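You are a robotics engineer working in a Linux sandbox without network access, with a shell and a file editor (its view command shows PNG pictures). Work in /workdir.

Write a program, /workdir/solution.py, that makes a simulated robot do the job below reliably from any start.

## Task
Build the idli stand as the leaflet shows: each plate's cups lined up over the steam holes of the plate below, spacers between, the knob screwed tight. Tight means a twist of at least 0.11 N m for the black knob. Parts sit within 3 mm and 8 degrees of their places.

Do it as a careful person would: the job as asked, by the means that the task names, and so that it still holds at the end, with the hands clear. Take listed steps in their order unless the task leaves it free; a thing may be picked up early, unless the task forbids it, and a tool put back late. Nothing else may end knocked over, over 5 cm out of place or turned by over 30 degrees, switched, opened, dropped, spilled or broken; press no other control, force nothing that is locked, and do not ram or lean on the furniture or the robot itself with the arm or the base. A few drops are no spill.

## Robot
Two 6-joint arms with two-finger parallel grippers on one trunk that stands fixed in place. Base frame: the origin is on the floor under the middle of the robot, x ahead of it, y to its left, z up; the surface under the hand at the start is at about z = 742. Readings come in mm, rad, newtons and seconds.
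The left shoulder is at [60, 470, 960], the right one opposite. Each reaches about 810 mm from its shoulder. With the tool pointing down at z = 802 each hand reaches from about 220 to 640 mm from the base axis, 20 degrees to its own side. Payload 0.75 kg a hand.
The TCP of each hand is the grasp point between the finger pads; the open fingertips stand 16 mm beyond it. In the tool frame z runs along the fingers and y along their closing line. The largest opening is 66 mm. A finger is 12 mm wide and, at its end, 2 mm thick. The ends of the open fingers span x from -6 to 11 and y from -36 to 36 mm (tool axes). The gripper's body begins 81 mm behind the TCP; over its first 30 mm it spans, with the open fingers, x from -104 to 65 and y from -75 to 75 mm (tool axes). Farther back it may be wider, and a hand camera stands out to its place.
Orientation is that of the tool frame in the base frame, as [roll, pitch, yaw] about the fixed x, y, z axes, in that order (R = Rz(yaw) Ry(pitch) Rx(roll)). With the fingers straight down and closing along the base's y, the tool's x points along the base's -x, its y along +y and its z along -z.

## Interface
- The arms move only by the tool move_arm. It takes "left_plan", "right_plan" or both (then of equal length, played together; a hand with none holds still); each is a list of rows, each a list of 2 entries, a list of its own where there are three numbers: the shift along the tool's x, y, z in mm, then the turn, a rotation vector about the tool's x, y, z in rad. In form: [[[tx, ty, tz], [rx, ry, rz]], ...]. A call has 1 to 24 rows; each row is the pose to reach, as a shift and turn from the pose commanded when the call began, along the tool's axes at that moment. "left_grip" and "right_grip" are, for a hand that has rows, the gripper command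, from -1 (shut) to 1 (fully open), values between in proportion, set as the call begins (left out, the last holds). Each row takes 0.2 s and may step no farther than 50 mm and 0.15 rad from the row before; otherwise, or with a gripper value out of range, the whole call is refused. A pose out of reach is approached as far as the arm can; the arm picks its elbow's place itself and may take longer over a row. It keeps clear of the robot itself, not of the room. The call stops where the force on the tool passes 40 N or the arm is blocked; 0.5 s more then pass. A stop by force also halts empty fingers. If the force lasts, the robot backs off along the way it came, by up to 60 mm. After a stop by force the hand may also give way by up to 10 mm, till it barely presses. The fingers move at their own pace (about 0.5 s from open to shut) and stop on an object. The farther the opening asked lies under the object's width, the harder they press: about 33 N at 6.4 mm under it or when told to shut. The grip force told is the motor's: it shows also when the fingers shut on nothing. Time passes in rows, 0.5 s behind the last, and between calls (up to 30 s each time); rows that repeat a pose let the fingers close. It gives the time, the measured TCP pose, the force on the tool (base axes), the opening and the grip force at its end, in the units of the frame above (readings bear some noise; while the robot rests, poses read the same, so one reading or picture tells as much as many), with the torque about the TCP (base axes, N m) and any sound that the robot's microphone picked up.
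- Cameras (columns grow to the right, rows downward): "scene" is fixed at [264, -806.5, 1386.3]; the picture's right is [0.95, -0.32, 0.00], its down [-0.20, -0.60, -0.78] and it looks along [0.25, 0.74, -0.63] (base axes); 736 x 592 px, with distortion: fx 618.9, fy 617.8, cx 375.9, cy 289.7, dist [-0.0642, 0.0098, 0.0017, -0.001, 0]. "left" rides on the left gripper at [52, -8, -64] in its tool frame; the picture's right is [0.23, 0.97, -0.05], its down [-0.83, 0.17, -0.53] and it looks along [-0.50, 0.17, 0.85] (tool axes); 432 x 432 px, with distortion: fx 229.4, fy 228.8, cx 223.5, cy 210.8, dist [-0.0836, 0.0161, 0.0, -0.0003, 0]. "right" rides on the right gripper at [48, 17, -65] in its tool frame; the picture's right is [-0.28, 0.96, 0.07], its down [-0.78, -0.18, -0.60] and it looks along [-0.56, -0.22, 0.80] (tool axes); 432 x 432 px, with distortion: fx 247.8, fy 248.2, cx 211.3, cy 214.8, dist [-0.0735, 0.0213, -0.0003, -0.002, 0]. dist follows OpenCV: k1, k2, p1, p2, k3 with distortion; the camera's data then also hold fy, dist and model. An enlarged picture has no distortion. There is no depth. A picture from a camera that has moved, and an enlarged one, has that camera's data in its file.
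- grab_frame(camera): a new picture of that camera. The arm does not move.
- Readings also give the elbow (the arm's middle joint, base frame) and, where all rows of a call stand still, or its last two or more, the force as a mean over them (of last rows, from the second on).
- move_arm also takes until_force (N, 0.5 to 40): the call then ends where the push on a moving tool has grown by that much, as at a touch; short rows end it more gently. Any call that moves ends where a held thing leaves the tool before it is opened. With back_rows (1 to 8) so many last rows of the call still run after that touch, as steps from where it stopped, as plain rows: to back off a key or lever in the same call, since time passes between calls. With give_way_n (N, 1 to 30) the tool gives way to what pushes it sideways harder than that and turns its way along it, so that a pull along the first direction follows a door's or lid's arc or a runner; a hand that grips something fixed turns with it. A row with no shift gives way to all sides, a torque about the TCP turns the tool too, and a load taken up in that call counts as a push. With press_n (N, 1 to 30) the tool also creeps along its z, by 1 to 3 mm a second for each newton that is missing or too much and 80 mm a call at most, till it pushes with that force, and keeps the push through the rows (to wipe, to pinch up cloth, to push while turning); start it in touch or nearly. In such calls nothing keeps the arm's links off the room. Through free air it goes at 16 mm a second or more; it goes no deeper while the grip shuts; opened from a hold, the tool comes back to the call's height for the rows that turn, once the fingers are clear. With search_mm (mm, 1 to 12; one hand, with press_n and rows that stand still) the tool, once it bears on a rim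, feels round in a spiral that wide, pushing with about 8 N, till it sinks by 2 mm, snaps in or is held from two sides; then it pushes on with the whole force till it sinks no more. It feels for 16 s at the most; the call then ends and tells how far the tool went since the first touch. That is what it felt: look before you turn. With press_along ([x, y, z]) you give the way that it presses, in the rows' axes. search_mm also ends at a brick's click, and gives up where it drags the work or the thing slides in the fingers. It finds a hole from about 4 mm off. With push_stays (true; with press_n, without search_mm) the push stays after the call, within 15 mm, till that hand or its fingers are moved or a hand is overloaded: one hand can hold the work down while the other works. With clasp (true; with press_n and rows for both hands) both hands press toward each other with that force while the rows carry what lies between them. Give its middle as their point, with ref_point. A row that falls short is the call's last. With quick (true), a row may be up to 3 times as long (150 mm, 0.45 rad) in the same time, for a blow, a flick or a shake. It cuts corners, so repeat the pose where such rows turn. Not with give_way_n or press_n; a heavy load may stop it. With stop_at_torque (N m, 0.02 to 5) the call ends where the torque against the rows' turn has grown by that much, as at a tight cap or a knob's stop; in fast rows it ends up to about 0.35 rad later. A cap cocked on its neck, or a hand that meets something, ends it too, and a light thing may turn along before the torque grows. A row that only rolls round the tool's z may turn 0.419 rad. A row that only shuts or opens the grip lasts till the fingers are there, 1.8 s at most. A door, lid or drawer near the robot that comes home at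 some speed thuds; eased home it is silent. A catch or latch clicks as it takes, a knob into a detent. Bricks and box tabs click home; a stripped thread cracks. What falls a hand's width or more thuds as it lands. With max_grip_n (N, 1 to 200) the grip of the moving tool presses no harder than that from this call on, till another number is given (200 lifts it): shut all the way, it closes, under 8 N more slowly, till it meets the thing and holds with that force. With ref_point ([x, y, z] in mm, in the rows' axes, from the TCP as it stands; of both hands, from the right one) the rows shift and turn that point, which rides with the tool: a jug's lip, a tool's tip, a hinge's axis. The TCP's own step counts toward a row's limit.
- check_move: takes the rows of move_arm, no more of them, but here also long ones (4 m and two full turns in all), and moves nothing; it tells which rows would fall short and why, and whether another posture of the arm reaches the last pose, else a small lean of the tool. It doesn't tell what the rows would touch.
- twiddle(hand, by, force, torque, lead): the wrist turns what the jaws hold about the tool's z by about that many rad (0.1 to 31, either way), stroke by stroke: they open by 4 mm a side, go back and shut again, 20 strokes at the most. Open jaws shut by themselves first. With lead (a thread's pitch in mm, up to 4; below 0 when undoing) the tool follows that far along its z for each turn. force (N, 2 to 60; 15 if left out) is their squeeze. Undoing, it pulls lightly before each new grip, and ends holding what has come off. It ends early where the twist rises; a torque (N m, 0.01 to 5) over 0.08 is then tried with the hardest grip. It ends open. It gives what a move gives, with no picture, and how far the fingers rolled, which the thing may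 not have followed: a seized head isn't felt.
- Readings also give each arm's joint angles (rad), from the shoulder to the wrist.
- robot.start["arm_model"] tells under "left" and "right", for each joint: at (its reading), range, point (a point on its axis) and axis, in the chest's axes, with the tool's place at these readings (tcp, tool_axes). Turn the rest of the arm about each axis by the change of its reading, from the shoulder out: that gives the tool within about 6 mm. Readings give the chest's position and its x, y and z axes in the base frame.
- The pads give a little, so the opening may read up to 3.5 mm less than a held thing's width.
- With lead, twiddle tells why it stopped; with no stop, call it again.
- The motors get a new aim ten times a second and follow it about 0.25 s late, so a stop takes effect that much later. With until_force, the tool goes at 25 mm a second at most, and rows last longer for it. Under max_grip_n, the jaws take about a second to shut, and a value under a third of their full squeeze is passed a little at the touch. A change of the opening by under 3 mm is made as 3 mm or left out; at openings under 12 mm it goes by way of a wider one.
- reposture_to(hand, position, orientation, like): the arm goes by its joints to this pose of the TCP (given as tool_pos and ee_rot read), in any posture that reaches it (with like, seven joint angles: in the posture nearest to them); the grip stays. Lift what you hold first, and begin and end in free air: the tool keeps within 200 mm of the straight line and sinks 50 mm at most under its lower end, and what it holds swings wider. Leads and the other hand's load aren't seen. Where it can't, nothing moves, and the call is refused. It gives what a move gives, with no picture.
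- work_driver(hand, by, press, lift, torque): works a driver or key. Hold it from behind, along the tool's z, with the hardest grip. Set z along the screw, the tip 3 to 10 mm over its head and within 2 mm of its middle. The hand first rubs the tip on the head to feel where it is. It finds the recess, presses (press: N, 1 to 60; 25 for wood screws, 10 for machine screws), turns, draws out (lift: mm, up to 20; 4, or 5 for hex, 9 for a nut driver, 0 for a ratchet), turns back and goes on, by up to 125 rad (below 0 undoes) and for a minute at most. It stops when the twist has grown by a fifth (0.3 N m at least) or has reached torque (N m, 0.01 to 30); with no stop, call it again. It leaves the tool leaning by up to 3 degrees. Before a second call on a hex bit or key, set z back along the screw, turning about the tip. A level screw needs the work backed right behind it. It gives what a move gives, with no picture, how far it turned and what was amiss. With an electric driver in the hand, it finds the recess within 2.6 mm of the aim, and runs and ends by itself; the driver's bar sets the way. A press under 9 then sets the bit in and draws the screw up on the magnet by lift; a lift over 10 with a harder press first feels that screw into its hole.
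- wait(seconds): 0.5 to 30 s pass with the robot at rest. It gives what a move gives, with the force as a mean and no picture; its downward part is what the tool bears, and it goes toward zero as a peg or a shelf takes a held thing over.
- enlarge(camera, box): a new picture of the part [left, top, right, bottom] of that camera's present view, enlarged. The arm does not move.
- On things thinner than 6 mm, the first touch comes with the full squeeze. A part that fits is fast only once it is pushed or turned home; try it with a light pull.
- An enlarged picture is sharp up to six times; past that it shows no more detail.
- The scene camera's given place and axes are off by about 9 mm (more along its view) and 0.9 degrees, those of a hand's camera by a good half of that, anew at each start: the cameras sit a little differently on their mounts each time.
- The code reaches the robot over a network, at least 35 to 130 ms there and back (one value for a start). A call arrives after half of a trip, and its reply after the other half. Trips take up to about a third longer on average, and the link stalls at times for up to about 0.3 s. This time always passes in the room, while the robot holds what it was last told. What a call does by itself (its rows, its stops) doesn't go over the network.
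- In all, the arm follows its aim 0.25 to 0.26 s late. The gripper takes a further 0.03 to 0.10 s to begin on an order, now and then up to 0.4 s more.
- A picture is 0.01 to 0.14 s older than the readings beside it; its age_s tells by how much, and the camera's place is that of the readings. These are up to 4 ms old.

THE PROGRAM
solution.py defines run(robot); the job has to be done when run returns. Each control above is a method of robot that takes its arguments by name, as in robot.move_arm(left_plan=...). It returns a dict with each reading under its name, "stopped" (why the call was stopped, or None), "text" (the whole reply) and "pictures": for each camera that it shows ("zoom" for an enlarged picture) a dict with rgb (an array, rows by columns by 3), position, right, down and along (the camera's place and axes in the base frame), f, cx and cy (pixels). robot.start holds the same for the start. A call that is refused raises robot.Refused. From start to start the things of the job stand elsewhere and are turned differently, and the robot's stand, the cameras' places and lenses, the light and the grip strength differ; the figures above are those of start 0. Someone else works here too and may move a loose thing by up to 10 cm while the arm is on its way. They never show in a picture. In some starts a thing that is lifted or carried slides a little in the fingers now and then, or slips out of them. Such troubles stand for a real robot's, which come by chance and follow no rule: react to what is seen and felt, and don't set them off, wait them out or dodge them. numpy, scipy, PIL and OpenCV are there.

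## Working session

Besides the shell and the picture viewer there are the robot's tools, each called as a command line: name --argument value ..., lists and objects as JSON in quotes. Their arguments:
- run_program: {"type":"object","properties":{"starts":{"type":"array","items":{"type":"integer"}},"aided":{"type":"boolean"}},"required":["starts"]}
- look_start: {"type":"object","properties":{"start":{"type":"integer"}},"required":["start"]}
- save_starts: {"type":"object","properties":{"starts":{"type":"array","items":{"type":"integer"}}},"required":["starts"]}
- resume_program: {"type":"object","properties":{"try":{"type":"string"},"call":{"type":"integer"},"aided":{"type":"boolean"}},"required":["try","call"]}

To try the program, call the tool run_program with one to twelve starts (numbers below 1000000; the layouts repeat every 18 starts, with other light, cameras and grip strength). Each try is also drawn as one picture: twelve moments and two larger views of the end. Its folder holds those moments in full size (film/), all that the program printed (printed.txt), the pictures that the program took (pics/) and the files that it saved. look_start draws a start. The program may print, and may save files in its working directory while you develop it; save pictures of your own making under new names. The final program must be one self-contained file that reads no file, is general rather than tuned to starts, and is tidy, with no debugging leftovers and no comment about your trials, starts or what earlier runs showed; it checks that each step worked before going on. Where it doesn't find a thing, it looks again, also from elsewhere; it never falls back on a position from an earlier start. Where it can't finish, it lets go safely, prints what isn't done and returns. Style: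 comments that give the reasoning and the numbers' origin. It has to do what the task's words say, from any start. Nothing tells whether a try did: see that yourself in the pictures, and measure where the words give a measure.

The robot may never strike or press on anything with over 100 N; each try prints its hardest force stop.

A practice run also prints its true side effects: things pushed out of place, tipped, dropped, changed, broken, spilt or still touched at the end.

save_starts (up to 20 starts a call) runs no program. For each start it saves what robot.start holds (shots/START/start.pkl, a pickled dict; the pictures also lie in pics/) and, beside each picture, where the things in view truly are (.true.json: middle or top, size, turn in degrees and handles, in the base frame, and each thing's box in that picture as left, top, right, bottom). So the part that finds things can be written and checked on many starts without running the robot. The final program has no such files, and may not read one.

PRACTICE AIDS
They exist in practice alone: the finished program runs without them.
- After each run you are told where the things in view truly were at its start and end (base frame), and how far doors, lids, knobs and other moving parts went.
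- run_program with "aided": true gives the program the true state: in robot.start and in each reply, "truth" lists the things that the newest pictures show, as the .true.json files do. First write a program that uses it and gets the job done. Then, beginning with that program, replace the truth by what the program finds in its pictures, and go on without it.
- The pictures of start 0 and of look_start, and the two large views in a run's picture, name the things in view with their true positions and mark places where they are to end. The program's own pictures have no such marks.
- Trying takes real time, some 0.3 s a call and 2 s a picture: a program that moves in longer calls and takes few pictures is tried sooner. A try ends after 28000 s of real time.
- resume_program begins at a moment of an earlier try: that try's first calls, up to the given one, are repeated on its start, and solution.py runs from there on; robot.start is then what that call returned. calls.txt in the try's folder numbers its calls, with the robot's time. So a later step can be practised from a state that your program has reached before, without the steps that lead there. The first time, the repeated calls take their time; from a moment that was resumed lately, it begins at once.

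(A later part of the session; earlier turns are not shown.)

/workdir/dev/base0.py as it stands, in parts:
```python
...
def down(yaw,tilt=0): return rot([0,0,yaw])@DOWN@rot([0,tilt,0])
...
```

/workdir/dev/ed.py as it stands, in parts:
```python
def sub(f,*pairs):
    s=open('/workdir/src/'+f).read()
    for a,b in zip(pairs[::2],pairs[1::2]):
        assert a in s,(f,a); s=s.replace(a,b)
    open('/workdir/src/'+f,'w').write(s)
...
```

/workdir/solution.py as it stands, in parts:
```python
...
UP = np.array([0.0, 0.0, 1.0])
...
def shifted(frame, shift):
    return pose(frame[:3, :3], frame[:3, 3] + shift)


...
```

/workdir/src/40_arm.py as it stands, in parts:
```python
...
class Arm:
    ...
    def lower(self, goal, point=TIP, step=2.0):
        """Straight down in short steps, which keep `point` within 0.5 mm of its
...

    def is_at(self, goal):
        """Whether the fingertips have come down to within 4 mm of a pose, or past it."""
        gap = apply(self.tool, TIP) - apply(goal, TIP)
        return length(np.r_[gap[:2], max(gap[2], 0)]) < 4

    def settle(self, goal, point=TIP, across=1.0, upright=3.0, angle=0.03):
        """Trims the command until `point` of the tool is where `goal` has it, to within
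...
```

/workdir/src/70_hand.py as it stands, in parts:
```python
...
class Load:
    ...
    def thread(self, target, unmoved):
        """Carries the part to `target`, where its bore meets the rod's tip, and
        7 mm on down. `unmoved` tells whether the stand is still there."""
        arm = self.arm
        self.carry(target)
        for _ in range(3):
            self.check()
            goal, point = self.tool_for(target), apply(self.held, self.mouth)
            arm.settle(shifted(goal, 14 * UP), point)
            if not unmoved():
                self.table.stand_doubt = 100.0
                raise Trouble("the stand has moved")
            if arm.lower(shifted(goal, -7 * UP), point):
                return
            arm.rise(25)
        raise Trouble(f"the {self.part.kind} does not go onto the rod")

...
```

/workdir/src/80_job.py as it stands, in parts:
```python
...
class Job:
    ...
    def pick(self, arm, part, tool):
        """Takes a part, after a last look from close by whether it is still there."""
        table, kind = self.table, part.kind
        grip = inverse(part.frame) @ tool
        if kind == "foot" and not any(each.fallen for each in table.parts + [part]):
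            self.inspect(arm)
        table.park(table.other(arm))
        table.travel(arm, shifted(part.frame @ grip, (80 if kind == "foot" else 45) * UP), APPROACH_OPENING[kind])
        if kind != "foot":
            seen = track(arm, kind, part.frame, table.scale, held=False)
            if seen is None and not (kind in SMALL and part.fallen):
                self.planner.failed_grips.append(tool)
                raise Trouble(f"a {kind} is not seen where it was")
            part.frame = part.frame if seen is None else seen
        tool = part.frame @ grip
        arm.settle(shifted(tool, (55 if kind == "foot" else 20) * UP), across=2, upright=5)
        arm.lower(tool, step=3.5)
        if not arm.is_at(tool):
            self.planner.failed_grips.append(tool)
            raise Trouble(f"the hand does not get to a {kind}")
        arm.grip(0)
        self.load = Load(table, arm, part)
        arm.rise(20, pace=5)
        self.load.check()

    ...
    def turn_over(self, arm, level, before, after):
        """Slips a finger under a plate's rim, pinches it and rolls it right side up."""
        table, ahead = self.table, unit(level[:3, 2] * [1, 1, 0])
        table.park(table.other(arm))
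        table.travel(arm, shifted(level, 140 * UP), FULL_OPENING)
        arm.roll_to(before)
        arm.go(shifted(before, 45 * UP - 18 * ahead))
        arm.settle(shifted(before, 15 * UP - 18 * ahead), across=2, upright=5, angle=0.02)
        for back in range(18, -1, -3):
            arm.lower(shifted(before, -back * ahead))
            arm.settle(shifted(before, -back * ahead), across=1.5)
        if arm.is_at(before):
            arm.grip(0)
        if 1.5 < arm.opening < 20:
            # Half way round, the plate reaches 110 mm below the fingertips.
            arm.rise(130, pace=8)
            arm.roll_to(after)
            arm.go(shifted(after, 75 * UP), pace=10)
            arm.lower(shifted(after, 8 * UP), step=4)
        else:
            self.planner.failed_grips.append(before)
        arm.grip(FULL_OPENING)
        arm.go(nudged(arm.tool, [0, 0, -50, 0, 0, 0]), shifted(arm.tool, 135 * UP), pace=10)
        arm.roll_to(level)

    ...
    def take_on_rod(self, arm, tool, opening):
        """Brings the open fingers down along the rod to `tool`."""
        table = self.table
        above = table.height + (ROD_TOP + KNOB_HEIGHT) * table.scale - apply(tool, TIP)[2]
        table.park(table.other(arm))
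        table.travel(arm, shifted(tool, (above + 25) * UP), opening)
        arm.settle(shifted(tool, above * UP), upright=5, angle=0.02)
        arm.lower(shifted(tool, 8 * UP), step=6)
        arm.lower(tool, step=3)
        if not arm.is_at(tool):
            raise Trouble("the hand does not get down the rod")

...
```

```bash
cd /workdir && awk '$1+0>=1364 && $1+0<=1560' runs/046_start23/printed.txt | grep -E "track|lower" | sed -E 's/ +/ /g' | cut -c1-170; awk '($1>1538 && $1<1552)' runs/046_start23/steps.txt | sed -E 's/ +/ /g' | cut -c1-150; grep -h "knob_on_hub" runs/039_start*/printed.txt | awk '$NF>0.5' | sed -E 's/ +/ /g' | head -30; cat dev/sv.py
```

```text
1372s v346 track -> knob w 43.5 [0.64] [ 0.27 -0.88 0. ] [ 0. 0. -0.11]
1379s v346 lower -> True gap [-0.26 1.81 0.29] lag -3.6 tilt 0.40 turn 0.74 slack 0.20 w 43.5
1382s v347 track -> knob w 25.9 [0.49 0.50 0.47 0.36 0.35] [0.43 0.2 0.16] [ 0.13 -0.03 -0.03]
1390s v348 track -> knob w 25.9 [0.50 0.50 0.37 0.51 0.50] [-0.07 -0.15 0.17] [-0.08 0.03 -0.03]
1407s v349 lower -> False gap [1.97 0.12 1.28] lag -5.9 tilt 0.41 turn -0.06 slack 0.48 w 25.9
1408s v350 track -> knob w 25.9 [0.46 0.46 0.46 0.27 0.33] [-0.09 0.38 0.07] [ 1.44 0.47 -0.04]
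1432s v351 lower -> False gap [0.08 1.68 1.32] lag -6.1 tilt 0.38 turn -0.07 slack 0.33 w 25.9
1510s v385 track -> knob w 43.8 [0.63] [ 0.17 -0.83 0. ] [0. 0. 0.15]
1516s v385 lower -> True gap [0.71 0.87 0.27] lag -2.4 tilt 0.10 turn -0.07 slack 0.26 w 43.8
1519s v386 track -> knob w 25.9 [0.59 0.59 0.58 0.57 0.30] [ 0.21 -0.23 0.86] [ 0.04 0.16 -0.22]
1527s v387 track -> knob w 25.9 [0.52 0.52 0.52 0.32 0.34] [ 0.02 0.02 -0.08] [0.02 0.07 0.04]
1547s v388 lower -> False gap [ 0.86 -0.5 1.08] lag -5.9 tilt 0.10 turn -0.05 slack 0.64 w 25.9
1549s v389 track -> knob w 25.9 [0.49 0.49 0.48 0.48 0.36] [ 0.06 0.14 -0.05] [ 0.6 -0.17 0.16]
1538.8 r trim<lower 1 tip [ 467.5 -203.2 870.9] ax [4.6 2.5] yaw 120.1 lead [ 0 -6 -1 -1 -7 0] F [0.3, -0.1, 5.4] w 25.9 
1539.6 r trim<lower 1 tip [ 467.8 -203.3 870.9] ax [4.7 2.6] yaw 120.0 lead [ 0 -3 -2 -1 -7 -1] F [0.1, -0.3, 7.2] w 25.9 
1540.3 r trim<lower 1 tip [ 468.6 -203.5 870.7] ax [4.8 2.6] yaw 120.0 lead [ 1 -2 -1 -1 -8 -1] F [0.4, -0.3, 7.1] w 25.9 
1541.1 r trim<lower 1 tip [ 468.7 -203.5 870.7] ax [4.9 2.7] yaw 119.9 lead [ 1 0 0 0 -9 -2] F [-2.0, -1.8, 8.7] w 25.9 
1541.9 r trim<lower 1 tip [ 468.8 -203.6 870.6] ax [4.9 2.7] yaw 119.9 lead [ 2 0 3 0 -12 -1] F [-0.8, -0.4, 11.0] w 25.9 
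1542.7 r trim<lower 1 tip [ 469. -203.5 870.5] ax [5. 2.7] yaw 119.9 lead [ 3 1 5 0 -14 0] F [-0.3, -0.5, 13.5] w 25.9 
1543.4 r trim<lower 1 tip [ 469.2 -203.5 870.5] ax [5.1 2.7] yaw 120.0 lead [ 3 2 7 0 -14 1] F [2.1, 0.0, 14.7] w 25.9 
1544.2 r trim<lower 1 tip [ 469.5 -203.6 870.7] ax [5.2 2.9] yaw 120.0 lead [ 5 3 7 -1 -13 3] F [2.1, 0.7, 15.5] w 25.9 
1545.0 r trim<lower 1 tip [ 469.6 -203.6 870.7] ax [5.4 3. ] yaw 119.9 lead [ 6 6 6 -2 -10 4] F [2.4, -0.5, 15.3] w 25.9 
1545.8 r trim<lower 1 tip [ 469.6 -203.6 870.6] ax [5.5 3. ] yaw 120.0 lead [ 7 8 6 -1 -7 5] F [1.3, 0.4, 16.5] w 25.9 
1546.5 r trim<lower 1 tip [ 469.7 -203.5 870.6] ax [5.6 3.1] yaw 120.0 lead [ 8 9 8 0 -7 6] F [1.4, -0.5, 18.8] w 25.9 
1547.3 r lower<g 1 tip [ 468.9 -203.9 870.7] ax [5.4 3. ] yaw 120.0 lead [ 0 -7 -9 0 12 0] F [-1.9, -1.0, 0.8] w 25.9 
1548.7 r rise<thread 4 tip [ 461.7 -208.6 879.4] ax [3.2 1.4] yaw 119.9 lead [ -1 -55 -26 2 1 -4] F [1.9, 0.8, -14.9] w 25.9 
1549.7 r trim<settle 1 tip [ 465.5 -205.8 887.5] ax [4.5 2.3] yaw 119.9 lead [ 2 -55 -23 -4 -7 0] F [2.6, 1.9, -14.1] w 25.9 
1550.5 r trim<settle 1 tip [ 466.9 -204.1 889.8] ax [5.1 2.5] yaw 119.8 lead [ 0 -56 -21 0 -10 -3] F [2.3, 1.4, -13.9] w 25.9 
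1551.2 r trim<settle 1 tip [ 468.2 -203.1 890.4] ax [5.5 2.8] yaw 119.8 lead [ 0 -56 -22 -1 -5 -3] F [4.2, 2.8, -13.6] w 25.9 
956s v266 knob_on_hub -> [0.45 0.59 5.6 ] 0.82
1183s v268 knob_on_hub -> [0.72 0.26 0.26] 0.79
717s v220 knob_on_hub -> [-1.03 -0.37 8.03] 0.88
891s v222 knob_on_hub -> [-0.22 -0.51 0.27] 0.85
947s v224 knob_on_hub -> [-0.12 -0.57 0.22] 0.87
808s v244 knob_on_hub -> [-0.31 0.12 5.17] 0.81
1012s v246 knob_on_hub -> [-0.07 0.12 -0.02] 0.80
744s v202 knob_on_hub -> [-0.06 -0.07 6.47] 0.84
970s v204 knob_on_hub -> [ 0.13 -0.49 0.49] 0.83
747s v249 knob_on_hub -> [ 0.55 -0.21 6.5 ] 0.77
968s v251 knob_on_hub -> [ 0.36 -0.28 0.36] 0.83
714s v199 knob_on_hub -> [-0.28 0.83 6.35] 0.70
959s v201 knob_on_hub -> [ 0.07 -0.64 0.45] 0.76
701s v207 knob_on_hub -> [0.15 0.15 5.76] 0.85
932s v209 knob_on_hub -> [ 0.3 -0.02 0.12] 0.86
711s v237 knob_on_hub -> [ 0.05 -0.49 5.61] 0.74
896s v239 knob_on_hub -> [-0.25 -0.2 0.98] 0.75
990s v307 knob_on_hub -> [-0.54 -0.33 6.64] 0.80
1226s v309 knob_on_hub -> [-0.36 0.07 0.63] 0.76
912s v286 knob_on_hub -> [-0.28 0.21 5.61] 0.77
1100s v288 knob_on_hub -> [-0.24 0.08 0.23] 0.76
837s v272 knob_on_hub -> [-0.3 -0.18 6.01] 0.79
1033s v274 knob_on_hub -> [-0.25 0.17 0.82] 0.76
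739s v199 knob_on_hub -> [-0.06 0.4 6.74] 0.79
961s v201 knob_on_hub -> [0.04 0.03 0.72] 0.79
# sv.py run size cols sel...   sel: tag | a-b | n
from lib import *
D=load(sys.argv[1]); V=D['views']; size,cols=int(sys.argv[2]),int(sys.argv[3]); L=[]
for s in sys.argv[4:]:
    if s[0].isdigit():
        a,_,b=s.partition('-'); L+=V[int(a):int(b or a)+1]
    else: L+=[v for v in V if v['tag']==s]
import os
if os.path.exists('/tmp/a.png'): os.remove('/tmp/a.png')
grid([show(v,size) for v in L],cols)
```

```bash
cd /workdir && for s in 23 19 20; do awk '/add =+ knob/{k=1} k' runs/039_start$s/printed.txt | head -16 | grep -E "inspect|find_tip|track|lower|knob_on" | sed -E 's/ +/ /g' | cut -c1-130; echo; done; sed -n 1,40p src/30_parts.py
```

```text
665s v189 knob_on_hub -> [ 0.42 -0.37 5.25] 0.10
665s v189 inspect -> right count 7 [411.38 -71.47 845.01] lean [-0.1 0.1] yaw -45.3 z/s 112.4 [0.08 0.06 0.07 0.10]
674s v192 find_tip -> [411.91 -70.26 867.26] rel [ 0.53 1.21 -1.31] 0.50 0.58 0.55
681s v194 track -> knob w 43.7 [0.63] [ 0.49 -0.65 0. ] [0. 0. 0.21]
687s v194 lower -> True gap [ 0.07 0.47 -0.24] lag -7.3 tilt 0.40 turn 0.74 slack 0.20 w 43.7
690s v195 track -> knob w 25.9 [0.54 0.54 0.53 0.35 0.54] [0.28 0.4 0.5 ] [0.08 0.02 0.08]
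696s v196 track -> knob w 25.9 [0.55 0.54 0.42 0.54 0.54] [-0.03 0.04 -0.04] [-0.06 0.09 -0.29]
707s v197 lower -> True gap [-0.33 -0.07 0.66] lag -2.7 tilt 0.40 turn -0.06 slack 0.56 w 25.9
707s v197 lower -> True gap [-0.33 -0.07 -9.1 ] lag -2.7 tilt 0.40 turn -0.06 slack 0.59 w 25.9
709s v197 lower -> True gap [0.05 0.41 0.72] lag -1.2 tilt 0.40 turn -0.06 slack 0.56 w 25.9
714s v199 knob_on_hub -> [-0.28 0.83 6.35] 0.70
714s v199 inspect -> right count 8 [412.23 -70.5 845.1 ] lean [-0.05 -0.01] yaw -45.3 z/s 112.5 [0.70 0.69 0.20 0.33]
720s v199 lower -> True gap [-0.61 -0.19 -0.76] lag -4.9 tilt 0.00 turn -0.07 slack 0.43 w 49.9

672s v210 knob_on_hub -> [ 0.22 -0.74 10.25] 0.04
672s v210 inspect -> right count 7 [408.15 -70.16 859.99] lean [0. 0.05] yaw 119.9 z/s 112.2 [-0.01 -0.05 0.02 0.04]
681s v213 find_tip -> [407.78 -70.33 884.67] rel [-0.37 -0.17 -0.12] 0.73 0.81 0.72
684s v215 track -> knob w 44.2 [0.83] [-0.38 -0.46 0. ] [ 0. 0. -0.03]
692s v215 lower -> True gap [ 0.46 -0.51 0.3 ] lag -1.0 tilt 0.00 turn 0.10 slack 0.46 w 44.2
695s v216 track -> knob w 26.9 [0.71] [ 0.06 -0.54 0.16] [ 0.12 0.19 -0.2 ]
702s v217 track -> knob w 26.9 [0.66 0.66 0.66 0.66 0.41] [-0.06 -0.01 0. ] [-0.11 0.17 0.06]
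712s v218 lower -> True gap [-0.21 0.03 0.35] lag -4.4 tilt 0.01 turn -0.07 slack 0.45 w 26.9
712s v218 lower -> True gap [-0.21 0.03 -7.78] lag -4.4 tilt 0.01 turn -0.07 slack 0.45 w 26.9
713s v218 lower -> True gap [ 0.05 -0.32 -0.38] lag -4.8 tilt 0.01 turn -0.07 slack 0.45 w 26.9
717s v220 knob_on_hub -> [-1.03 -0.37 8.03] 0.88
717s v220 inspect -> right count 8 [408.91 -70.03 857.69] lean [-0.86 -1.14] yaw -120.0 z/s 109.9 [0.88 0.56 0.20 0.38]
723s v220 lower -> True gap [-0.6 -0.01 0.16] lag -3.1 tilt 0.00 turn -0.07 slack 0.46 w 49.9

760s v234 knob_on_hub -> [ 0.82 -0.86 3.51] 0.10
760s v234 inspect -> right count 7 [399.74 59.7 846.74] lean [ 0.04 -0.17] yaw -151.0 z/s 111.8 [0.06 0.10 0.09 0.09]
769s v237 find_tip -> [399.58 59.78 871.2 ] rel [-0.16 0.08 -0.23] 0.43 0.54 0.72
774s v239 track -> knob w 43.9 [0.72] [-0.13 0.24 0. ] [0. 0. 0.19]
783s v239 lower -> True gap [-0.11 -0.32 -0.72] lag -2.8 tilt 0.40 turn 0.74 slack 0.32 w 43.9
786s v240 track -> knob w 26.5 [0.68 0.68 0.38 0.68 0.68] [0.06 0.75 0.29] [ 0.03 -0.05 -0.49]
792s v241 track -> knob w 26.5 [0.67 0.67 0.32 0.35 0.67] [-0.01 0.04 -0.02] [-0.04 0.01 0.09]
802s v242 lower -> True gap [-0.76 -0.41 -0.2 ] lag -6.3 tilt 0.40 turn 0.05 slack 0.34 w 26.5
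802s v242 lower -> True gap [-0.76 -0.41 -8.65] lag -6.3 tilt 0.40 turn 0.05 slack 0.34 w 26.5
803s v242 lower -> True gap [-0.67 -0.31 0.55] lag -5.7 tilt 0.40 turn 0.05 slack 0.34 w 26.5
808s v244 knob_on_hub -> [-0.31 0.12 5.17] 0.81
808s v244 inspect -> right count 8 [399.56 59.33 847.29] lean [-0.03 -0.05] yaw -31.1 z/s 112.3 [0.29 0.81 0.79 0.36]
821s v244 lower -> True gap [-0.17 -0.3 -0.73] lag -3.4 tilt 0.00 turn 0.36 slack 0.42 w 50.1



# ------------------------------------------------------------------- parts
# Proportions measured in enlarged pictures, for a plate 148 mm across. A set
# is some percent larger or smaller as a whole; the survey measures by how much.

PLATE_RADIUS, CUP_DEPTH, HUB_HEIGHT, HUB_BELOW = 74.0, 11.0, 10.0, 3.0
SPACER_RADIUS, SPACER_HEIGHT = 9.0, 16.0
KNOB_RADIUS, KNOB_HEIGHT, NECK_RADIUS, HEAD_BOTTOM, HEAD_TOP = 15.15, 27.0, 10.0, 10.0, 23.8
LOBE = np.pi / 4
FOOT_RADIUS, COLLAR_TOP, ROD_RADIUS, ROD_TOP, THREAD_LENGTH = 54.0, 22.0, 3.0, 137.0, 15.2
TIER = HUB_BELOW + HUB_HEIGHT + SPACER_HEIGHT
RADIUS = {"plate": PLATE_RADIUS, "foot": FOOT_RADIUS, "knob": 16.0, "spacer": SPACER_RADIUS}
MIDDLE = {"plate": 0.0, "foot": 0.0, "knob": (HEAD_BOTTOM + HEAD_TOP) / 2, "spacer": SPACER_HEIGHT / 2}
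SMALL = ("spacer", "knob")
# Points on each part's outside, from rings of (radius, height). The foot may hold plates.
PROFILE = {"plate": ((8, HUB_HEIGHT), (25, -9), (42, -CUP_DEPTH), (58, -7), (PLATE_RADIUS, 0), (PLATE_RADIUS, 4)),
           "foot": ((10, 0), (32, 0), (FOOT_RADIUS, 0), (PLATE_RADIUS, 20)),
           "knob": ((NECK_RADIUS, 0), (15.5, HEAD_BOTTOM), (15.5, HEAD_TOP), (12.4, KNOB_HEIGHT)),
           "spacer": ((SPACER_RADIUS, 0), (SPACER_RADIUS, SPACER_HEIGHT))}
HULL = {kind: np.vstack([ring(radius, height, 8 + int(radius / 4))[:, 0] for radius, height in profile])
        for kind, profile in PROFILE.items()}
# The knob slips this far over the rod before its thread takes.
KNOB_LEAD_IN = 10.5

# A plate or foot seen to lean by less than this (rad) is level: lean is measured to 0.05.
LEVEL = 0.06

# The leaflet's order. Each plate is turned by 60 degrees against the one below,
# which puts its three cups over that one's three groups of steam holes.
ORDER = ("plate", "spacer", "plate", "spacer", "plate", "spacer", "plate", "knob")
THIRD = 2 * np.pi / 3

# A plate's frame lies on top of its sheet, x towards a group of steam holes.
# Nine steam holes, and last the mouth of the hub's bore.
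HOLES = np.array([rot_z(np.radians(group + angle)) @ [radius, 0, 0] for group in (0, 120, 240)
                  for radius, angle in ((40, 0), (56, 9), (56, -9))] + [HUB_HEIGHT * UP])

# The middle of a fingertip's end edge, in the tool's frame, fingers shut.
TIP = np.array([3.7, 0.0, 15.8])
```

```bash
cd /workdir && awk '($1>2049 && $1<2063)||($1>2115 && $1<2135)' runs/046_start23/steps.txt | sed -E 's/ +/ /g' | cut -c1-150; awk '$1+0>=2049 && $1+0<=2135' runs/046_start23/printed.txt | grep -E "lower" | sed -E 's/ +/ /g' | cut -c1-170; grep -c "" runs/046_start23/steps.txt; grep -h "does not get" runs/04[1-6]_*/printed.txt | sort | uniq -c
```

```text
2049.1 l go<travel 11 tip [305.9 54.7 928.7] ax [-0.3 0.7] yaw 30.0 lead [ 2 -7 -16 -3 9 -4] F [-4.9, 9.7, -2.2] w 65.9 
2052.6 l go<travel 13 tip [338. 395.8 994. ] ax [ 4.6 -29.3] yaw 9.8 lead [ 0 -4 -22 -4 14 -8] F [-3.4, -1.5, -1.0] w 65.9 
2056.0 r go<travel 14 tip [322.7 8.6 911.5] ax [-0.4 -0.8] yaw 146.9 lead [ -4 4 -34 1 14 2] F [-3.4, -6.4, 1.0] w 49.8 
2057.0 r trim<settle 2 tip [324.1 6.3 894. ] ax [-0.7 -1.4] yaw 146.6 lead [ -3 -2 -11 1 5 1] F [1.5, 2.3, 3.0] w 49.8 
2057.8 r trim<settle 1 tip [325. 8.4 890.1] ax [-0.7 -1.1] yaw 146.6 lead [ -2 -11 -10 -1 -1 2] F [-1.4, -2.7, 1.0] w 49.8 
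2058.7 r trim<settle 2 tip [326.7 10.8 894.5] ax [-0. 0.] yaw 146.5 lead [ -2 -31 -17 -1 8 2] F [11.0, 18.9, 1.0] w 49.8 
2059.7 r trim<lower 2 tip [326. 8.7 888.6] ax [-0.1 -0.3] yaw 146.6 lead [ -1 -4 -12 0 5 3] F [1.9, 4.1, 2.3] w 49.8 
2060.5 r trim<lower 1 tip [325.7 7.9 881.2] ax [-0.2 -0.6] yaw 146.5 lead [ 0 -1 -15 1 8 2] F [-0.8, -1.8, 1.1] w 49.8 
2061.2 r trim<lower 1 tip [325. 6.3 875.3] ax [-0.6 -1.3] yaw 146.5 lead [ 0 -7 -16 1 -1 3] F [-6.5, -10.3, -0.8] w 49.8 
2062.0 r trim<lower 1 tip [325.1 7.1 871.2] ax [-0.5 -0.9] yaw 146.5 lead [ 0 -2 -17 0 9 2] F [2.6, 3.7, 2.2] w 49.8 
2115.4 l go<travel 13 tip [305.8 56.2 930.4] ax [-0.6 0.9] yaw 30.3 lead [ -1 -3 -16 0 0 -3] F [-5.6, 8.2, -1.7] w 65.9 
2118.9 l go<travel 13 tip [337. 396.2 995.3] ax [ 4.3 -29.1] yaw 9.7 lead [ 1 -2 -17 -11 5 1] F [-6.0, -1.3, -2.6] w 65.9 
2122.3 r go<travel 14 tip [323.4 7. 912.2] ax [-0.5 -1.1] yaw 146.5 lead [ -2 3 -29 1 6 4] F [-6.4, -10.5, -0.6] w 49.8 
2123.3 r trim<settle 2 tip [324.7 8.7 896.5] ax [-0.6 -1. ] yaw 146.2 lead [-2 -7 2 0 -5 2] F [0.6, 2.1, 4.5] w 49.8 
2124.1 r trim<settle 1 tip [324.8 8.6 890.9] ax [-0.6 -1.3] yaw 146.2 lead [ -3 -14 2 1 -11 1] F [1.4, 3.1, 2.1] w 49.8 
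2125.1 r trim<settle 2 tip [326.2 9.4 888.6] ax [-0.6 -0.8] yaw 146.0 lead [ -1 -41 -8 -1 -2 0] F [5.4, 8.9, -2.5] w 49.8 
2125.9 r trim<settle 1 tip [327.2 11.3 896. ] ax [0. 0.2] yaw 146.0 lead [ 0 -34 -9 -2 2 -1] F [9.5, 16.6, 0.1] w 49.8 
2126.7 r trim<lower 1 tip [326.8 10.5 888.6] ax [0. 0.2] yaw 146.0 lead [ 0 -32 -12 -2 8 -1] F [10.4, 17.6, -0.3] w 49.8 
2127.7 r trim<lower 2 tip [326. 9.1 884.6] ax [ 0. -0.1] yaw 146.0 lead [ 0 -5 -5 1 0 -2] F [2.7, 3.5, 3.0] w 49.8 
2128.4 r trim<lower 1 tip [326.4 10.2 879.9] ax [ 0.1 -0. ] yaw 146.0 lead [-1 -3 -4 2 0 -2] F [1.7, 1.9, 2.8] w 49.8 
2129.2 r trim<lower 1 tip [326.5 10.5 878.9] ax [ 0.1 -0. ] yaw 146.0 lead [ 0 -5 -2 2 -2 -2] F [1.6, 2.3, 4.4] w 49.8 
2130.0 r trim<lower 1 tip [326.6 10.6 875.6] ax [ 0.1 -0. ] yaw 146.1 lead [ 0 -5 -3 2 -1 0] F [1.5, 2.6, 4.0] w 49.8 
2130.7 r trim<lower 1 tip [326.7 10.5 872.5] ax [ 0. -0.1] yaw 146.1 lead [ 0 -6 0 1 -4 -1] F [2.2, 2.1, 3.8] w 49.8 
2131.5 r trim<lower 1 tip [326.7 10.2 869.9] ax [-0.1 -0.2] yaw 146.1 lead [ 1 -7 -3 1 -3 0] F [-0.4, 0.5, 2.4] w 49.8 
2133.1 r grip<screw 4 tip [326.2 9.9 868.6] ax [-0.1 -0.4] yaw 146.1 lead [ 0 -9 -4 2 -3 0] F [-6.3, -12.5, 0.6] w 25.8 
2133.8 r lead_by<bear_down 1 tip [326.5 10. 868.5] ax [-0. -0.3] yaw 146.1 lead [0 4 0 0 3 0] F [5.0, 9.0, 14.3] w 25.8 
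2061s v539 lower -> True gap [-1.59 -4.79 -3.67] lag -8.7 tilt 0.00 turn -0.08 slack 0.33 w 49.8
2062s v539 lower -> True gap [-1.45 -4.06 0.22] lag -6.2 tilt 0.00 turn -0.08 slack 0.33 w 49.8
2129s v567 lower -> True gap [-0.04 -0.41 -0.14] lag -3.1 tilt 0.00 turn -0.08 slack 0.33 w 49.8
2132s v567 lower -> True gap [ 0.15 -0.71 -1.15] lag -4.7 tilt 0.00 turn -0.08 slack 0.33 w 49.8
1259
      2 Trouble: the hand does not get down the rod.
      2 Trouble: the hand does not get to a foot.
      2 Trouble: the hand does not get to a knob.
      1 Trouble: the hand does not get to a plate.
      3 Trouble: the hand does not get to a spacer.
```

```bash
cd /workdir/dev && cat > e_.py <<'EOF'
from ed import *
sub('40_arm.py','''    def is_at(self, goal):
        """Whether the fingertips have come down to within 4 mm of a pose, or past it."""
''','''    def gets_to(self, goal, step=3.0):
        """Lowers the open hand, and tells whether its fingertips have come down
        to within 4 mm of a pose, or past it."""
        if self.lower(goal, step=step):
            self.settle(goal, across=2.5, angle=0.05)
''')
sub('80_job.py','''        arm.lower(tool, step=3.5)
        if not arm.is_at(tool):''','''        if not arm.gets_to(tool, step=3.5):''',
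'''        arm.lower(tool, step=3)
        if not arm.is_at(tool):''','''        if not arm.gets_to(tool):''',
'if arm.is_at(before):','if arm.gets_to(before):')
sub('70_hand.py','''        """Carries the part to `target`, where its bore meets the rod's tip, and
        7 mm on down. `unmoved` tells whether the stand is still there."""
        arm = self.arm
''','''        """Carries the part to `target`, where its bore meets the rod's tip, and
        some way on down. `unmoved` tells whether the stand is still there."""
        # The knob's thread may take from 5.5 mm on; raised again, it would lift the stand.
        arm, depth = self.arm, 4.5 if self.part.kind == "knob" else 7.0
''','if arm.lower(shifted(goal, -7 * UP), point):','if arm.lower(shifted(goal, -depth * UP), point):')
sub('30_parts.py','# The knob slips this far over the rod before its thread takes.','# The knob slips up to this far over the rod before its thread takes.')
EOF
python e_.py; cd .. && grep -n "is_at" src/*; ./mk.sh && python dev/lint.py | grep -v shadows; cp solution.py cache/solution_047.py; sed -n 1,60p solution.py
```

```text
2129 solution.py
unused global run
unused def run
undefined attempt {'trouble'}
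"""Builds the idli stand: four plates and three spacers go on the foot's rod, each
plate with its cups over the steam holes below, and the knob is screwed tight.

The bores leave the rod 0.8 mm of play, while the arms' readings are off by degrees
and their forces by 10 N. So the program goes by its hand cameras throughout:

1. It calibrates both arms on the plates' hole patterns and maps the table.
2. It puts the foot where a hand can stand upright over the rod, as screwing needs.
3. For each part it finds the rod's tip, sees how the part sits between the fingers,
   threads it on, and then looks what the rod holds and how the plates are turned.
4. It runs the knob down and tightens it by the measured twist.

When a check fails, the hands let go safely and the table is looked over anew. What
has fallen is stood up again, and the work goes on from what is seen on the rod.
"""

import itertools
from collections import Counter

import cv2
import numpy as np
from scipy import ndimage
from scipy.optimize import least_squares
from scipy.spatial.transform import Rotation

# ---------------------------------------------------------------- geometry
# Poses are 4 x 4 matrices in the base frame; lengths are mm, angles rad.

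UP = np.array([0.0, 0.0, 1.0])


def rot(vector):
    return Rotation.from_rotvec(np.asarray(vector, float)).as_matrix()


def rotvec(matrix):
    return Rotation.from_matrix(matrix[:3, :3]).as_rotvec()


def rot_y(angle):
    c, s = np.cos(angle), np.sin(angle)
    return np.array([[c, 0, s], [0, 1, 0], [-s, 0, c]])


def rot_z(angle):
    c, s = np.cos(angle), np.sin(angle)
    return np.array([[c, -s, 0], [s, c, 0], [0, 0, 1]])


def pose(rotation, position):
    result = np.eye(4)
    result[:3, :3], result[:3, 3] = rotation, position
    return result


def inverse(frame):
    return pose(frame[:3, :3].T, -frame[:3, :3].T @ frame[:3, 3])


def apply(frame, points):
```

run_program --starts '[38,39,40,41,42,43,44,45,46,47,48,49]'

```text
start 38: the program ran to its end; ended at 918 s after 773 calls; force stops 0; side effects: none; picture: runs/047_start38/film.png
truly, at the start (base frame, mm): idli stand foot middle [434.0, 27.0, 805.0], turned -97.0 degrees; idli plate middle [502.0, 210.0, 748.0], turned -94.0 degrees; steel spacer middle [346.0, 157.0, 746.0], turned 97.0 degrees; idli plate middle [465.0, -170.0, 748.0], turned -27.0 degrees; steel spacer middle [278.0, 67.0, 746.0], turned -84.0 degrees; idli plate middle [363.0, 339.0, 748.0], turned -14.0 degrees; steel spacer middle [332.0, -162.0, 746.0], turned -104.0 degrees; idli plate middle [366.0, -333.0, 748.0], turned -74.0 degrees; black knob middle [320.0, -83.0, 751.0], turned 75.0 degrees
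truly, at the end (base frame, mm): idli stand foot middle [396.0, 66.0, 805.0], turned -97.0 degrees; idli plate middle [396.0, 66.0, 762.0], turned -126.0 degrees; steel spacer middle [397.0, 66.0, 780.0], turned 79.0 degrees; idli plate middle [396.0, 67.0, 790.0], turned -66.0 degrees; steel spacer middle [396.0, 67.0, 808.0], turned -92.0 degrees; idli plate middle [397.0, 66.0, 819.0], turned -8.0 degrees; steel spacer middle [396.0, 66.0, 837.0], turned -61.0 degrees; idli plate middle [396.0, 66.0, 847.0], turned 52.0 degrees; black knob middle [396.0, 66.0, 870.0], turned -41.0 degrees
The stand is built and its knob is tight.

start 39: the program ran to its end; ended at 944 s after 794 calls; force stops 0; side effects: none; picture: runs/047_start39/film.png
truly, at the start (base frame, mm): idli stand foot middle [453.0, -14.0, 812.0], turned -97.0 degrees; idli plate middle [537.0, 146.0, 755.0], turned -86.0 degrees; steel spacer middle [311.0, -22.0, 753.0], turned -125.0 degrees; idli plate middle [545.0, -231.0, 755.0], turned -62.0 degrees; steel spacer middle [408.0, 62.0, 753.0], turned -108.0 degrees; idli plate middle [384.0, 205.0, 755.0], turned 17.0 degrees; steel spacer middle [305.0, -125.0, 753.0], turned -77.0 degrees; idli plate middle [349.0, -376.0, 755.0], turned -82.0 degrees; black knob middle [387.0, -173.0, 758.0], turned -56.0 degrees
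truly, at the end (base frame, mm): idli stand foot middle [310.0, -8.0, 812.0], turned -98.0 degrees; idli plate middle [310.0, -9.0, 797.0], turned -71.0 degrees; steel spacer middle [310.0, -8.0, 843.0], turned -136.0 degrees; idli plate middle [310.0, -8.0, 825.0], turned -11.0 degrees; steel spacer middle [310.0, -7.0, 787.0], turned -149.0 degrees; idli plate middle [310.0, -8.0, 769.0], turned -10.0 degrees; steel spacer middle [310.0, -8.0, 815.0], turned -96.0 degrees; idli plate middle [310.0, -8.0, 854.0], turned -73.0 degrees; black knob middle [310.0, -8.0, 877.0], turned 145.0 degrees
The stand is built and its knob is tight.

start 40: the program ran to its end; ended at 1030 s after 946 calls; force stops 0; side effects: none; picture: runs/047_start40/film.png
truly, at the start (base frame, mm): idli stand foot middle [441.0, -75.0, 806.0], turned -90.0 degrees; idli plate middle [486.0, 115.0, 750.0], turned -106.0 degrees; steel spacer middle [349.0, 80.0, 747.0], turned -152.0 degrees; idli plate middle [451.0, -254.0, 750.0], turned -40.0 degrees; steel spacer middle [227.0, -8.0, 747.0], turned -55.0 degrees; idli plate middle [319.0, 258.0, 750.0], turned 12.0 degrees; steel spacer middle [327.0, -189.0, 747.0], turned 34.0 degrees; idli plate middle [351.0, -399.0, 750.0], turned -79.0 degrees; black knob middle [287.0, -113.0, 753.0], turned -78.0 degrees; leaflet middle [736.0, 87.0, 868.0], turned -76.0 degrees
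truly, at the end (base frame, mm): idli stand foot middle [438.0, -77.0, 806.0], turned -92.0 degrees; idli plate middle [438.0, -76.0, 791.0], turned -91.0 degrees; steel spacer middle [438.0, -77.0, 809.0], turned -166.0 degrees; idli plate middle [438.0, -77.0, 763.0], turned -30.0 degrees; idli plate middle [438.0, -76.0, 847.0], turned -90.0 degrees; idli plate middle [438.0, -76.0, 819.0], turned -30.0 degrees; black knob middle [438.0, -77.0, 870.0], turned 38.0 degrees
Trouble: a spacer is not seen where it was.
The stand is built and its knob is tight.

start 41: the program ran to its end; ended at 954 s after 773 calls; force stops 0; side effects: none; picture: runs/047_start41/film.png
truly, at the start (base frame, mm): idli stand foot middle [474.0, 27.0, 802.0], turned -94.0 degrees; idli plate middle [548.0, 200.0, 747.0], turned -74.0 degrees; steel spacer middle [259.0, 151.0, 744.0], turned -46.0 degrees; idli plate middle [539.0, -175.0, 747.0], turned -33.0 degrees; steel spacer middle [392.0, 84.0, 744.0], turned -50.0 degrees; idli plate middle [363.0, 382.0, 747.0], turned -5.0 degrees; steel spacer middle [310.0, -133.0, 744.0], turned -50.0 degrees; idli plate middle [330.0, -271.0, 747.0], turned -83.0 degrees; black knob middle [331.0, 60.0, 750.0], turned 127.0 degrees
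truly, at the end (base frame, mm): idli stand foot middle [410.0, -71.0, 802.0], turned -107.0 degrees; idli plate middle [411.0, -71.0, 815.0], turned -138.0 degrees; idli plate middle [410.0, -71.0, 760.0], turned -17.0 degrees; steel spacer middle [410.0, -71.0, 805.0], turned -91.0 degrees; idli plate middle [410.0, -71.0, 843.0], turned 41.0 degrees; idli plate middle [410.0, -72.0, 788.0], turned -77.0 degrees; black knob middle [410.0, -71.0, 866.0], turned 67.0 degrees
The stand is built and its knob is tight.

start 42: the program ran to its end; ended at 922 s after 812 calls; force stops 0; side effects: none; picture: runs/047_start42/film.png
truly, at the start (base frame, mm): idli stand foot middle [364.0, -107.0, 801.0], turned -88.0 degrees; idli plate middle [504.0, 86.0, 747.0], turned -100.0 degrees; steel spacer middle [279.0, 26.0, 745.0], turned -68.0 degrees; idli plate middle [456.0, -269.0, 747.0], turned -46.0 degrees; steel spacer middle [389.0, 52.0, 745.0], turned -138.0 degrees; idli plate middle [307.0, 197.0, 747.0], turned 23.0 degrees; steel spacer middle [243.0, -158.0, 745.0], turned 83.0 degrees; idli plate middle [331.0, -397.0, 747.0], turned -78.0 degrees; black knob middle [241.0, -86.0, 750.0], turned -45.0 degrees
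truly, at the end (base frame, mm): idli stand foot middle [386.0, -69.0, 801.0], turned -114.0 degrees; idli plate middle [386.0, -69.0, 760.0], turned -141.0 degrees; steel spacer middle [386.0, -69.0, 804.0], turned -105.0 degrees; idli plate middle [386.0, -69.0, 787.0], turned -83.0 degrees; steel spacer middle [386.0, -69.0, 777.0], turned -142.0 degrees; idli plate middle [386.0, -68.0, 814.0], turned 96.0 degrees; steel spacer middle [386.0, -68.0, 831.0], turned 77.0 degrees; idli plate middle [386.0, -68.0, 840.0], turned -85.0 degrees; black knob middle [386.0, -69.0, 863.0], turned -34.0 degrees
The stand is built and its knob is tight.

start 43: the program ran to its end; ended at 1084 s after 905 calls; force stops 0; side effects: none; picture: runs/047_start43/film.png
truly, at the start (base frame, mm): idli stand foot middle [519.0, -69.0, 805.0], turned -81.0 degrees; idli plate middle [548.0, 111.0, 749.0], turned -120.0 degrees; steel spacer middle [335.0, -6.0, 747.0], turned -98.0 degrees; idli plate middle [517.0, -274.0, 749.0], turned -41.0 degrees; steel spacer middle [398.0, -66.0, 747.0], turned -51.0 degrees; idli plate middle [389.0, 193.0, 749.0], turned -9.0 degrees; steel spacer middle [331.0, -126.0, 747.0], turned -139.0 degrees; idli plate middle [414.0, -442.0, 749.0], turned -95.0 degrees; black knob middle [362.0, -206.0, 752.0], turned -132.0 degrees; leaflet middle [795.0, -235.0, 866.0], turned -108.0 degrees
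truly, at the end (base frame, mm): idli stand foot middle [311.0, 10.0, 805.0], turned -60.0 degrees; idli plate middle [311.0, 10.0, 790.0], turned -90.0 degrees; steel spacer middle [310.0, 10.0, 836.0], turned -77.0 degrees; idli plate middle [311.0, 9.0, 818.0], turned -30.0 degrees; steel spacer middle [310.0, 10.0, 780.0], turned -42.0 degrees; idli plate middle [311.0, 10.0, 762.0], turned -30.0 degrees; steel spacer middle [311.0, 9.0, 808.0], turned -113.0 degrees; idli plate middle [311.0, 10.0, 846.0], turned -90.0 degrees; black knob middle [311.0, 10.0, 869.0], turned 84.0 degrees
Trouble: the right arm did not finish a move (stopped in row 3 (right hand): the held thing left the tool; the commanded pose is now the measured one).
The stand is built and its knob is tight.

start 44: the program ran to its end; ended at 1174 s after 992 calls; force stops 0; side effects: none; picture: runs/047_start44/film.png
truly, at the start (base frame, mm): idli stand foot middle [559.0, -51.0, 798.0], turned 7.0 degrees; idli plate middle [521.0, 142.0, 741.0], turned -94.0 degrees; steel spacer middle [283.0, -3.0, 739.0], turned -127.0 degrees; idli plate middle [493.0, -258.0, 741.0], turned -49.0 degrees; steel spacer middle [424.0, -28.0, 739.0], turned 132.0 degrees; idli plate middle [332.0, 218.0, 741.0], turned 11.0 degrees; steel spacer middle [340.0, -238.0, 739.0], turned 60.0 degrees; idli plate middle [338.0, -385.0, 741.0], turned -76.0 degrees; black knob middle [272.0, -46.0, 744.0], turned 79.0 degrees
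truly, at the end (base frame, mm): idli stand foot middle [382.0, 61.0, 798.0], turned 27.0 degrees; idli plate middle [382.0, 62.0, 755.0], turned -105.0 degrees; steel spacer middle [383.0, 61.0, 773.0], turned -116.0 degrees; idli plate middle [383.0, 62.0, 812.0], turned 14.0 degrees; steel spacer middle [383.0, 61.0, 802.0], turned 92.0 degrees; idli plate middle [382.0, 62.0, 783.0], turned -45.0 degrees; idli plate middle [382.0, 61.0, 840.0], turned 74.0 degrees; black knob middle [382.0, 61.0, 864.0], turned -137.0 degrees
Trouble: the right arm did not finish a move (stopped in row 7 (right hand): the held thing left the tool; the commanded pose is now the measured one).
The stand is built and its knob is tight.

start 45: the program ran to its end; ended at 1045 s after 904 calls; force stops 0; side effects: none; picture: runs/047_start45/film.png
truly, at the start (base frame, mm): idli stand foot middle [481.0, -43.0, 803.0], turned -109.0 degrees; idli plate middle [548.0, 137.0, 745.0], turned -69.0 degrees; steel spacer middle [315.0, 46.0, 743.0], turned -135.0 degrees; idli plate middle [542.0, -237.0, 745.0], turned -54.0 degrees; steel spacer middle [337.0, -93.0, 743.0], turned -156.0 degrees; idli plate middle [379.0, 219.0, 745.0], turned 6.0 degrees; steel spacer middle [320.0, -175.0, 743.0], turned -70.0 degrees; idli plate middle [399.0, -334.0, 745.0], turned -79.0 degrees; black knob middle [394.0, -127.0, 748.0], turned 140.0 degrees
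truly, at the end (base frame, mm): idli stand foot middle [304.0, 13.0, 803.0], turned -95.0 degrees; idli plate middle [303.0, 14.0, 788.0], turned -76.0 degrees; steel spacer middle [303.0, 13.0, 835.0], turned -179.0 degrees; idli plate middle [304.0, 14.0, 816.0], turned -16.0 degrees; steel spacer middle [304.0, 14.0, 777.0], turned -139.0 degrees; idli plate middle [304.0, 13.0, 759.0], turned -16.0 degrees; steel spacer middle [304.0, 13.0, 806.0], turned -55.0 degrees; idli plate middle [303.0, 14.0, 845.0], turned -76.0 degrees; black knob middle [304.0, 13.0, 869.0], turned -62.0 degrees
Trouble: a spacer is not seen where it was.
The stand is built and its knob is tight.

start 46: the program ran to its end; ended at 878 s after 776 calls; force stops 0; side effects: none; picture: runs/047_start46/film.png
truly, at the start (base frame, mm): idli stand foot middle [386.0, 83.0, 806.0], turned -99.0 degrees; idli plate middle [479.0, 274.0, 749.0], turned -96.0 degrees; steel spacer middle [241.0, 88.0, 746.0], turned -127.0 degrees; idli plate middle [465.0, -76.0, 749.0], turned -76.0 degrees; steel spacer middle [301.0, 24.0, 746.0], turned 126.0 degrees; idli plate middle [281.0, 374.0, 749.0], turned -7.0 degrees; steel spacer middle [313.0, -97.0, 746.0], turned 96.0 degrees; idli plate middle [327.0, -202.0, 749.0], turned -55.0 degrees; black knob middle [240.0, -1.0, 752.0], turned -64.0 degrees; leaflet middle [725.0, 181.0, 863.0], turned -82.0 degrees
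truly, at the end (base frame, mm): idli stand foot middle [382.0, 85.0, 806.0], turned -101.0 degrees; idli plate middle [381.0, 86.0, 791.0], turned -122.0 degrees; steel spacer middle [382.0, 85.0, 781.0], turned -133.0 degrees; idli plate middle [381.0, 85.0, 763.0], turned -62.0 degrees; idli plate middle [381.0, 86.0, 848.0], turned -1.0 degrees; steel spacer middle [381.0, 86.0, 838.0], turned 130.0 degrees; idli plate middle [381.0, 85.0, 820.0], turned 59.0 degrees; black knob middle [382.0, 85.0, 872.0], turned 42.0 degrees
The stand is built and its knob is tight.

start 47: the program ran to its end; ended at 1143 s after 1045 calls; force stops 0; side effects: none; picture: runs/047_start47/film.png
truly, at the start (base frame, mm): idli stand foot middle [425.0, -16.0, 796.0], turned -101.0 degrees; idli plate middle [465.0, 159.0, 740.0], turned -90.0 degrees; steel spacer middle [339.0, 145.0, 738.0], turned -43.0 degrees; idli plate middle [544.0, -228.0, 740.0], turned -27.0 degrees; steel spacer middle [227.0, -69.0, 738.0], turned -94.0 degrees; idli plate middle [307.0, 257.0, 740.0], turned 28.0 degrees; steel spacer middle [374.0, -178.0, 738.0], turned -68.0 degrees; idli plate middle [378.0, -345.0, 740.0], turned -50.0 degrees; black knob middle [318.0, -79.0, 743.0], turned 58.0 degrees
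truly, at the end (base frame, mm): idli stand foot middle [323.0, -13.0, 796.0], turned -93.0 degrees; idli plate middle [323.0, -13.0, 754.0], turned -124.0 degrees; steel spacer middle [323.0, -13.0, 799.0], turned -56.0 degrees; idli plate middle [322.0, -13.0, 809.0], turned -6.0 degrees; steel spacer middle [322.0, -13.0, 772.0], turned -5.0 degrees; idli plate middle [323.0, -12.0, 782.0], turned 55.0 degrees; steel spacer middle [323.0, -13.0, 827.0], turned -54.0 degrees; idli plate middle [323.0, -13.0, 837.0], turned -67.0 degrees; black knob middle [323.0, -13.0, 860.0], turned 127.0 degrees
Trouble: the stand has moved.
The stand is built and its knob is tight.

start 48: the program ran to its end; ended at 956 s after 824 calls; force stops 0; side effects: none; picture: runs/047_start48/film.png
truly, at the start (base frame, mm): idli stand foot middle [504.0, 70.0, 813.0], turned -51.0 degrees; idli plate middle [541.0, 289.0, 758.0], turned -84.0 degrees; steel spacer middle [298.0, 125.0, 755.0], turned -99.0 degrees; idli plate middle [525.0, -128.0, 758.0], turned -31.0 degrees; steel spacer middle [376.0, 262.0, 755.0], turned -83.0 degrees; idli plate middle [320.0, 387.0, 758.0], turned -29.0 degrees; steel spacer middle [331.0, 77.0, 755.0], turned 158.0 degrees; idli plate middle [379.0, -277.0, 758.0], turned -84.0 degrees; black knob middle [315.0, 10.0, 761.0], turned -21.0 degrees
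truly, at the end (base frame, mm): idli stand foot middle [297.0, -37.0, 813.0], turned -70.0 degrees; idli plate middle [297.0, -37.0, 826.0], turned -122.0 degrees; steel spacer middle [296.0, -37.0, 816.0], turned -113.0 degrees; idli plate middle [297.0, -37.0, 771.0], turned -1.0 degrees; steel spacer middle [297.0, -38.0, 843.0], turned -138.0 degrees; idli plate middle [297.0, -38.0, 853.0], turned -62.0 degrees; steel spacer middle [297.0, -37.0, 789.0], turned 123.0 degrees; idli plate middle [297.0, -38.0, 798.0], turned -61.0 degrees; black knob middle [297.0, -37.0, 876.0], turned 117.0 degrees
The stand is built and its knob is tight.

start 49: the program ran to its end; ended at 1083 s after 953 calls; force stops 0; side effects: none; picture: runs/047_start49/film.png
truly, at the start (base frame, mm): idli stand foot middle [511.0, -93.0, 805.0], turned -97.0 degrees; idli plate middle [566.0, 124.0, 749.0], turned -77.0 degrees; steel spacer middle [477.0, -7.0, 747.0], turned -76.0 degrees; idli plate middle [509.0, -305.0, 749.0], turned -59.0 degrees; steel spacer middle [443.0, 17.0, 747.0], turned -176.0 degrees; idli plate middle [369.0, 189.0, 749.0], turned -7.0 degrees; steel spacer middle [370.0, -261.0, 747.0], turned -58.0 degrees; idli plate middle [378.0, -397.0, 749.0], turned -79.0 degrees; black knob middle [323.0, -115.0, 752.0], turned 161.0 degrees
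truly, at the end (base frame, mm): idli stand foot middle [319.0, -32.0, 805.0], turned -76.0 degrees; idli plate middle [319.0, -32.0, 763.0], turned -106.0 degrees; steel spacer middle [319.0, -32.0, 809.0], turned -73.0 degrees; idli plate middle [320.0, -31.0, 819.0], turned 11.0 degrees; steel spacer middle [319.0, -31.0, 781.0], turned 161.0 degrees; idli plate middle [319.0, -31.0, 791.0], turned -47.0 degrees; idli plate middle [319.0, -32.0, 847.0], turned -50.0 degrees; black knob middle [319.0, -32.0, 870.0], turned -46.0 degrees
Trouble: the stand has moved.
The stand is built and its knob is tight.
```

View /workdir/runs/047_start44/film.png

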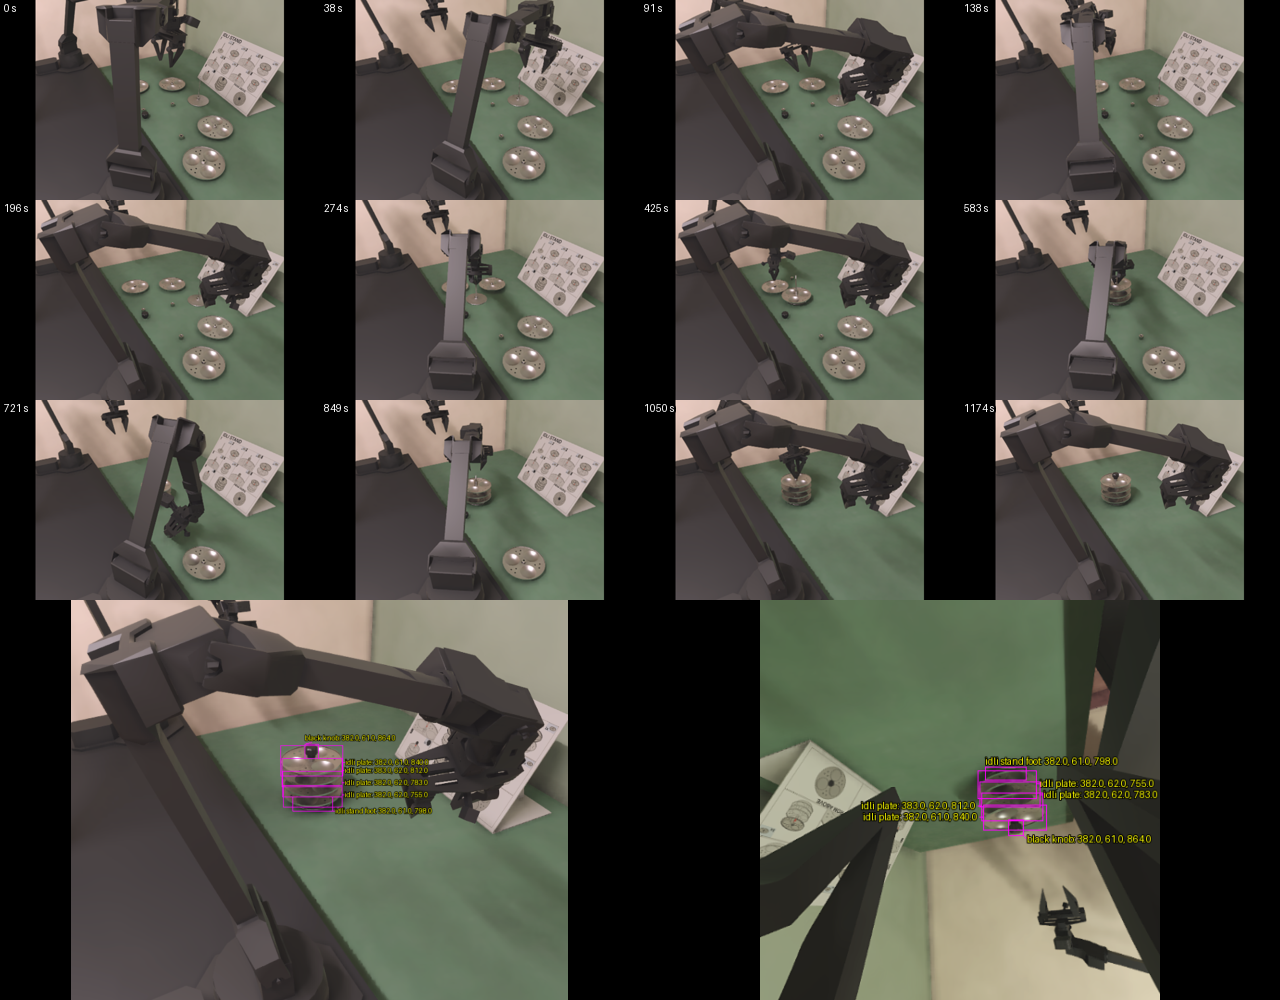

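```bash
cd /workdir; cmp solution.py cache/solution_047.py && echo same; grep -n -i -E "trial|earlier|debug|truth|open\(|pickle|start [0-9]|starts|runs? (show|had)|practice" solution.py; grep -n "print(" solution.py; awk 'length>120' solution.py | wc -l; ls runs/047_start44 runs/047_start44/film; for s in 43 44; do grep -n -i "left the tool" runs/047_start$s/calls.txt | cut -c1-200; done; grep -n -v -E "^[0-9]+ [0-9.]+ s (move_arm|enlarge|wait|reposture_to|check_move)$" runs/047_start44/calls.txt | head
```

```text
same
2105:            print(f"Trouble: {trouble}.")
2126:            print("Not done: the hands are not clear.")
2129:    print("The stand is built and its knob is tight." if built else f"Not done: {job.not_done()}.")
0
runs/047_start44:
calls.txt
film
film.png
pics
printed.txt
solution.py

runs/047_start44/film:
00_0s.png
01_38s.png
02_91s.png
03_138s.png
04_196s.png
05_274s.png
06_425s.png
07_583s.png
08_721s.png
09_849s.png
10_1050s.png
11_1174s.png
```

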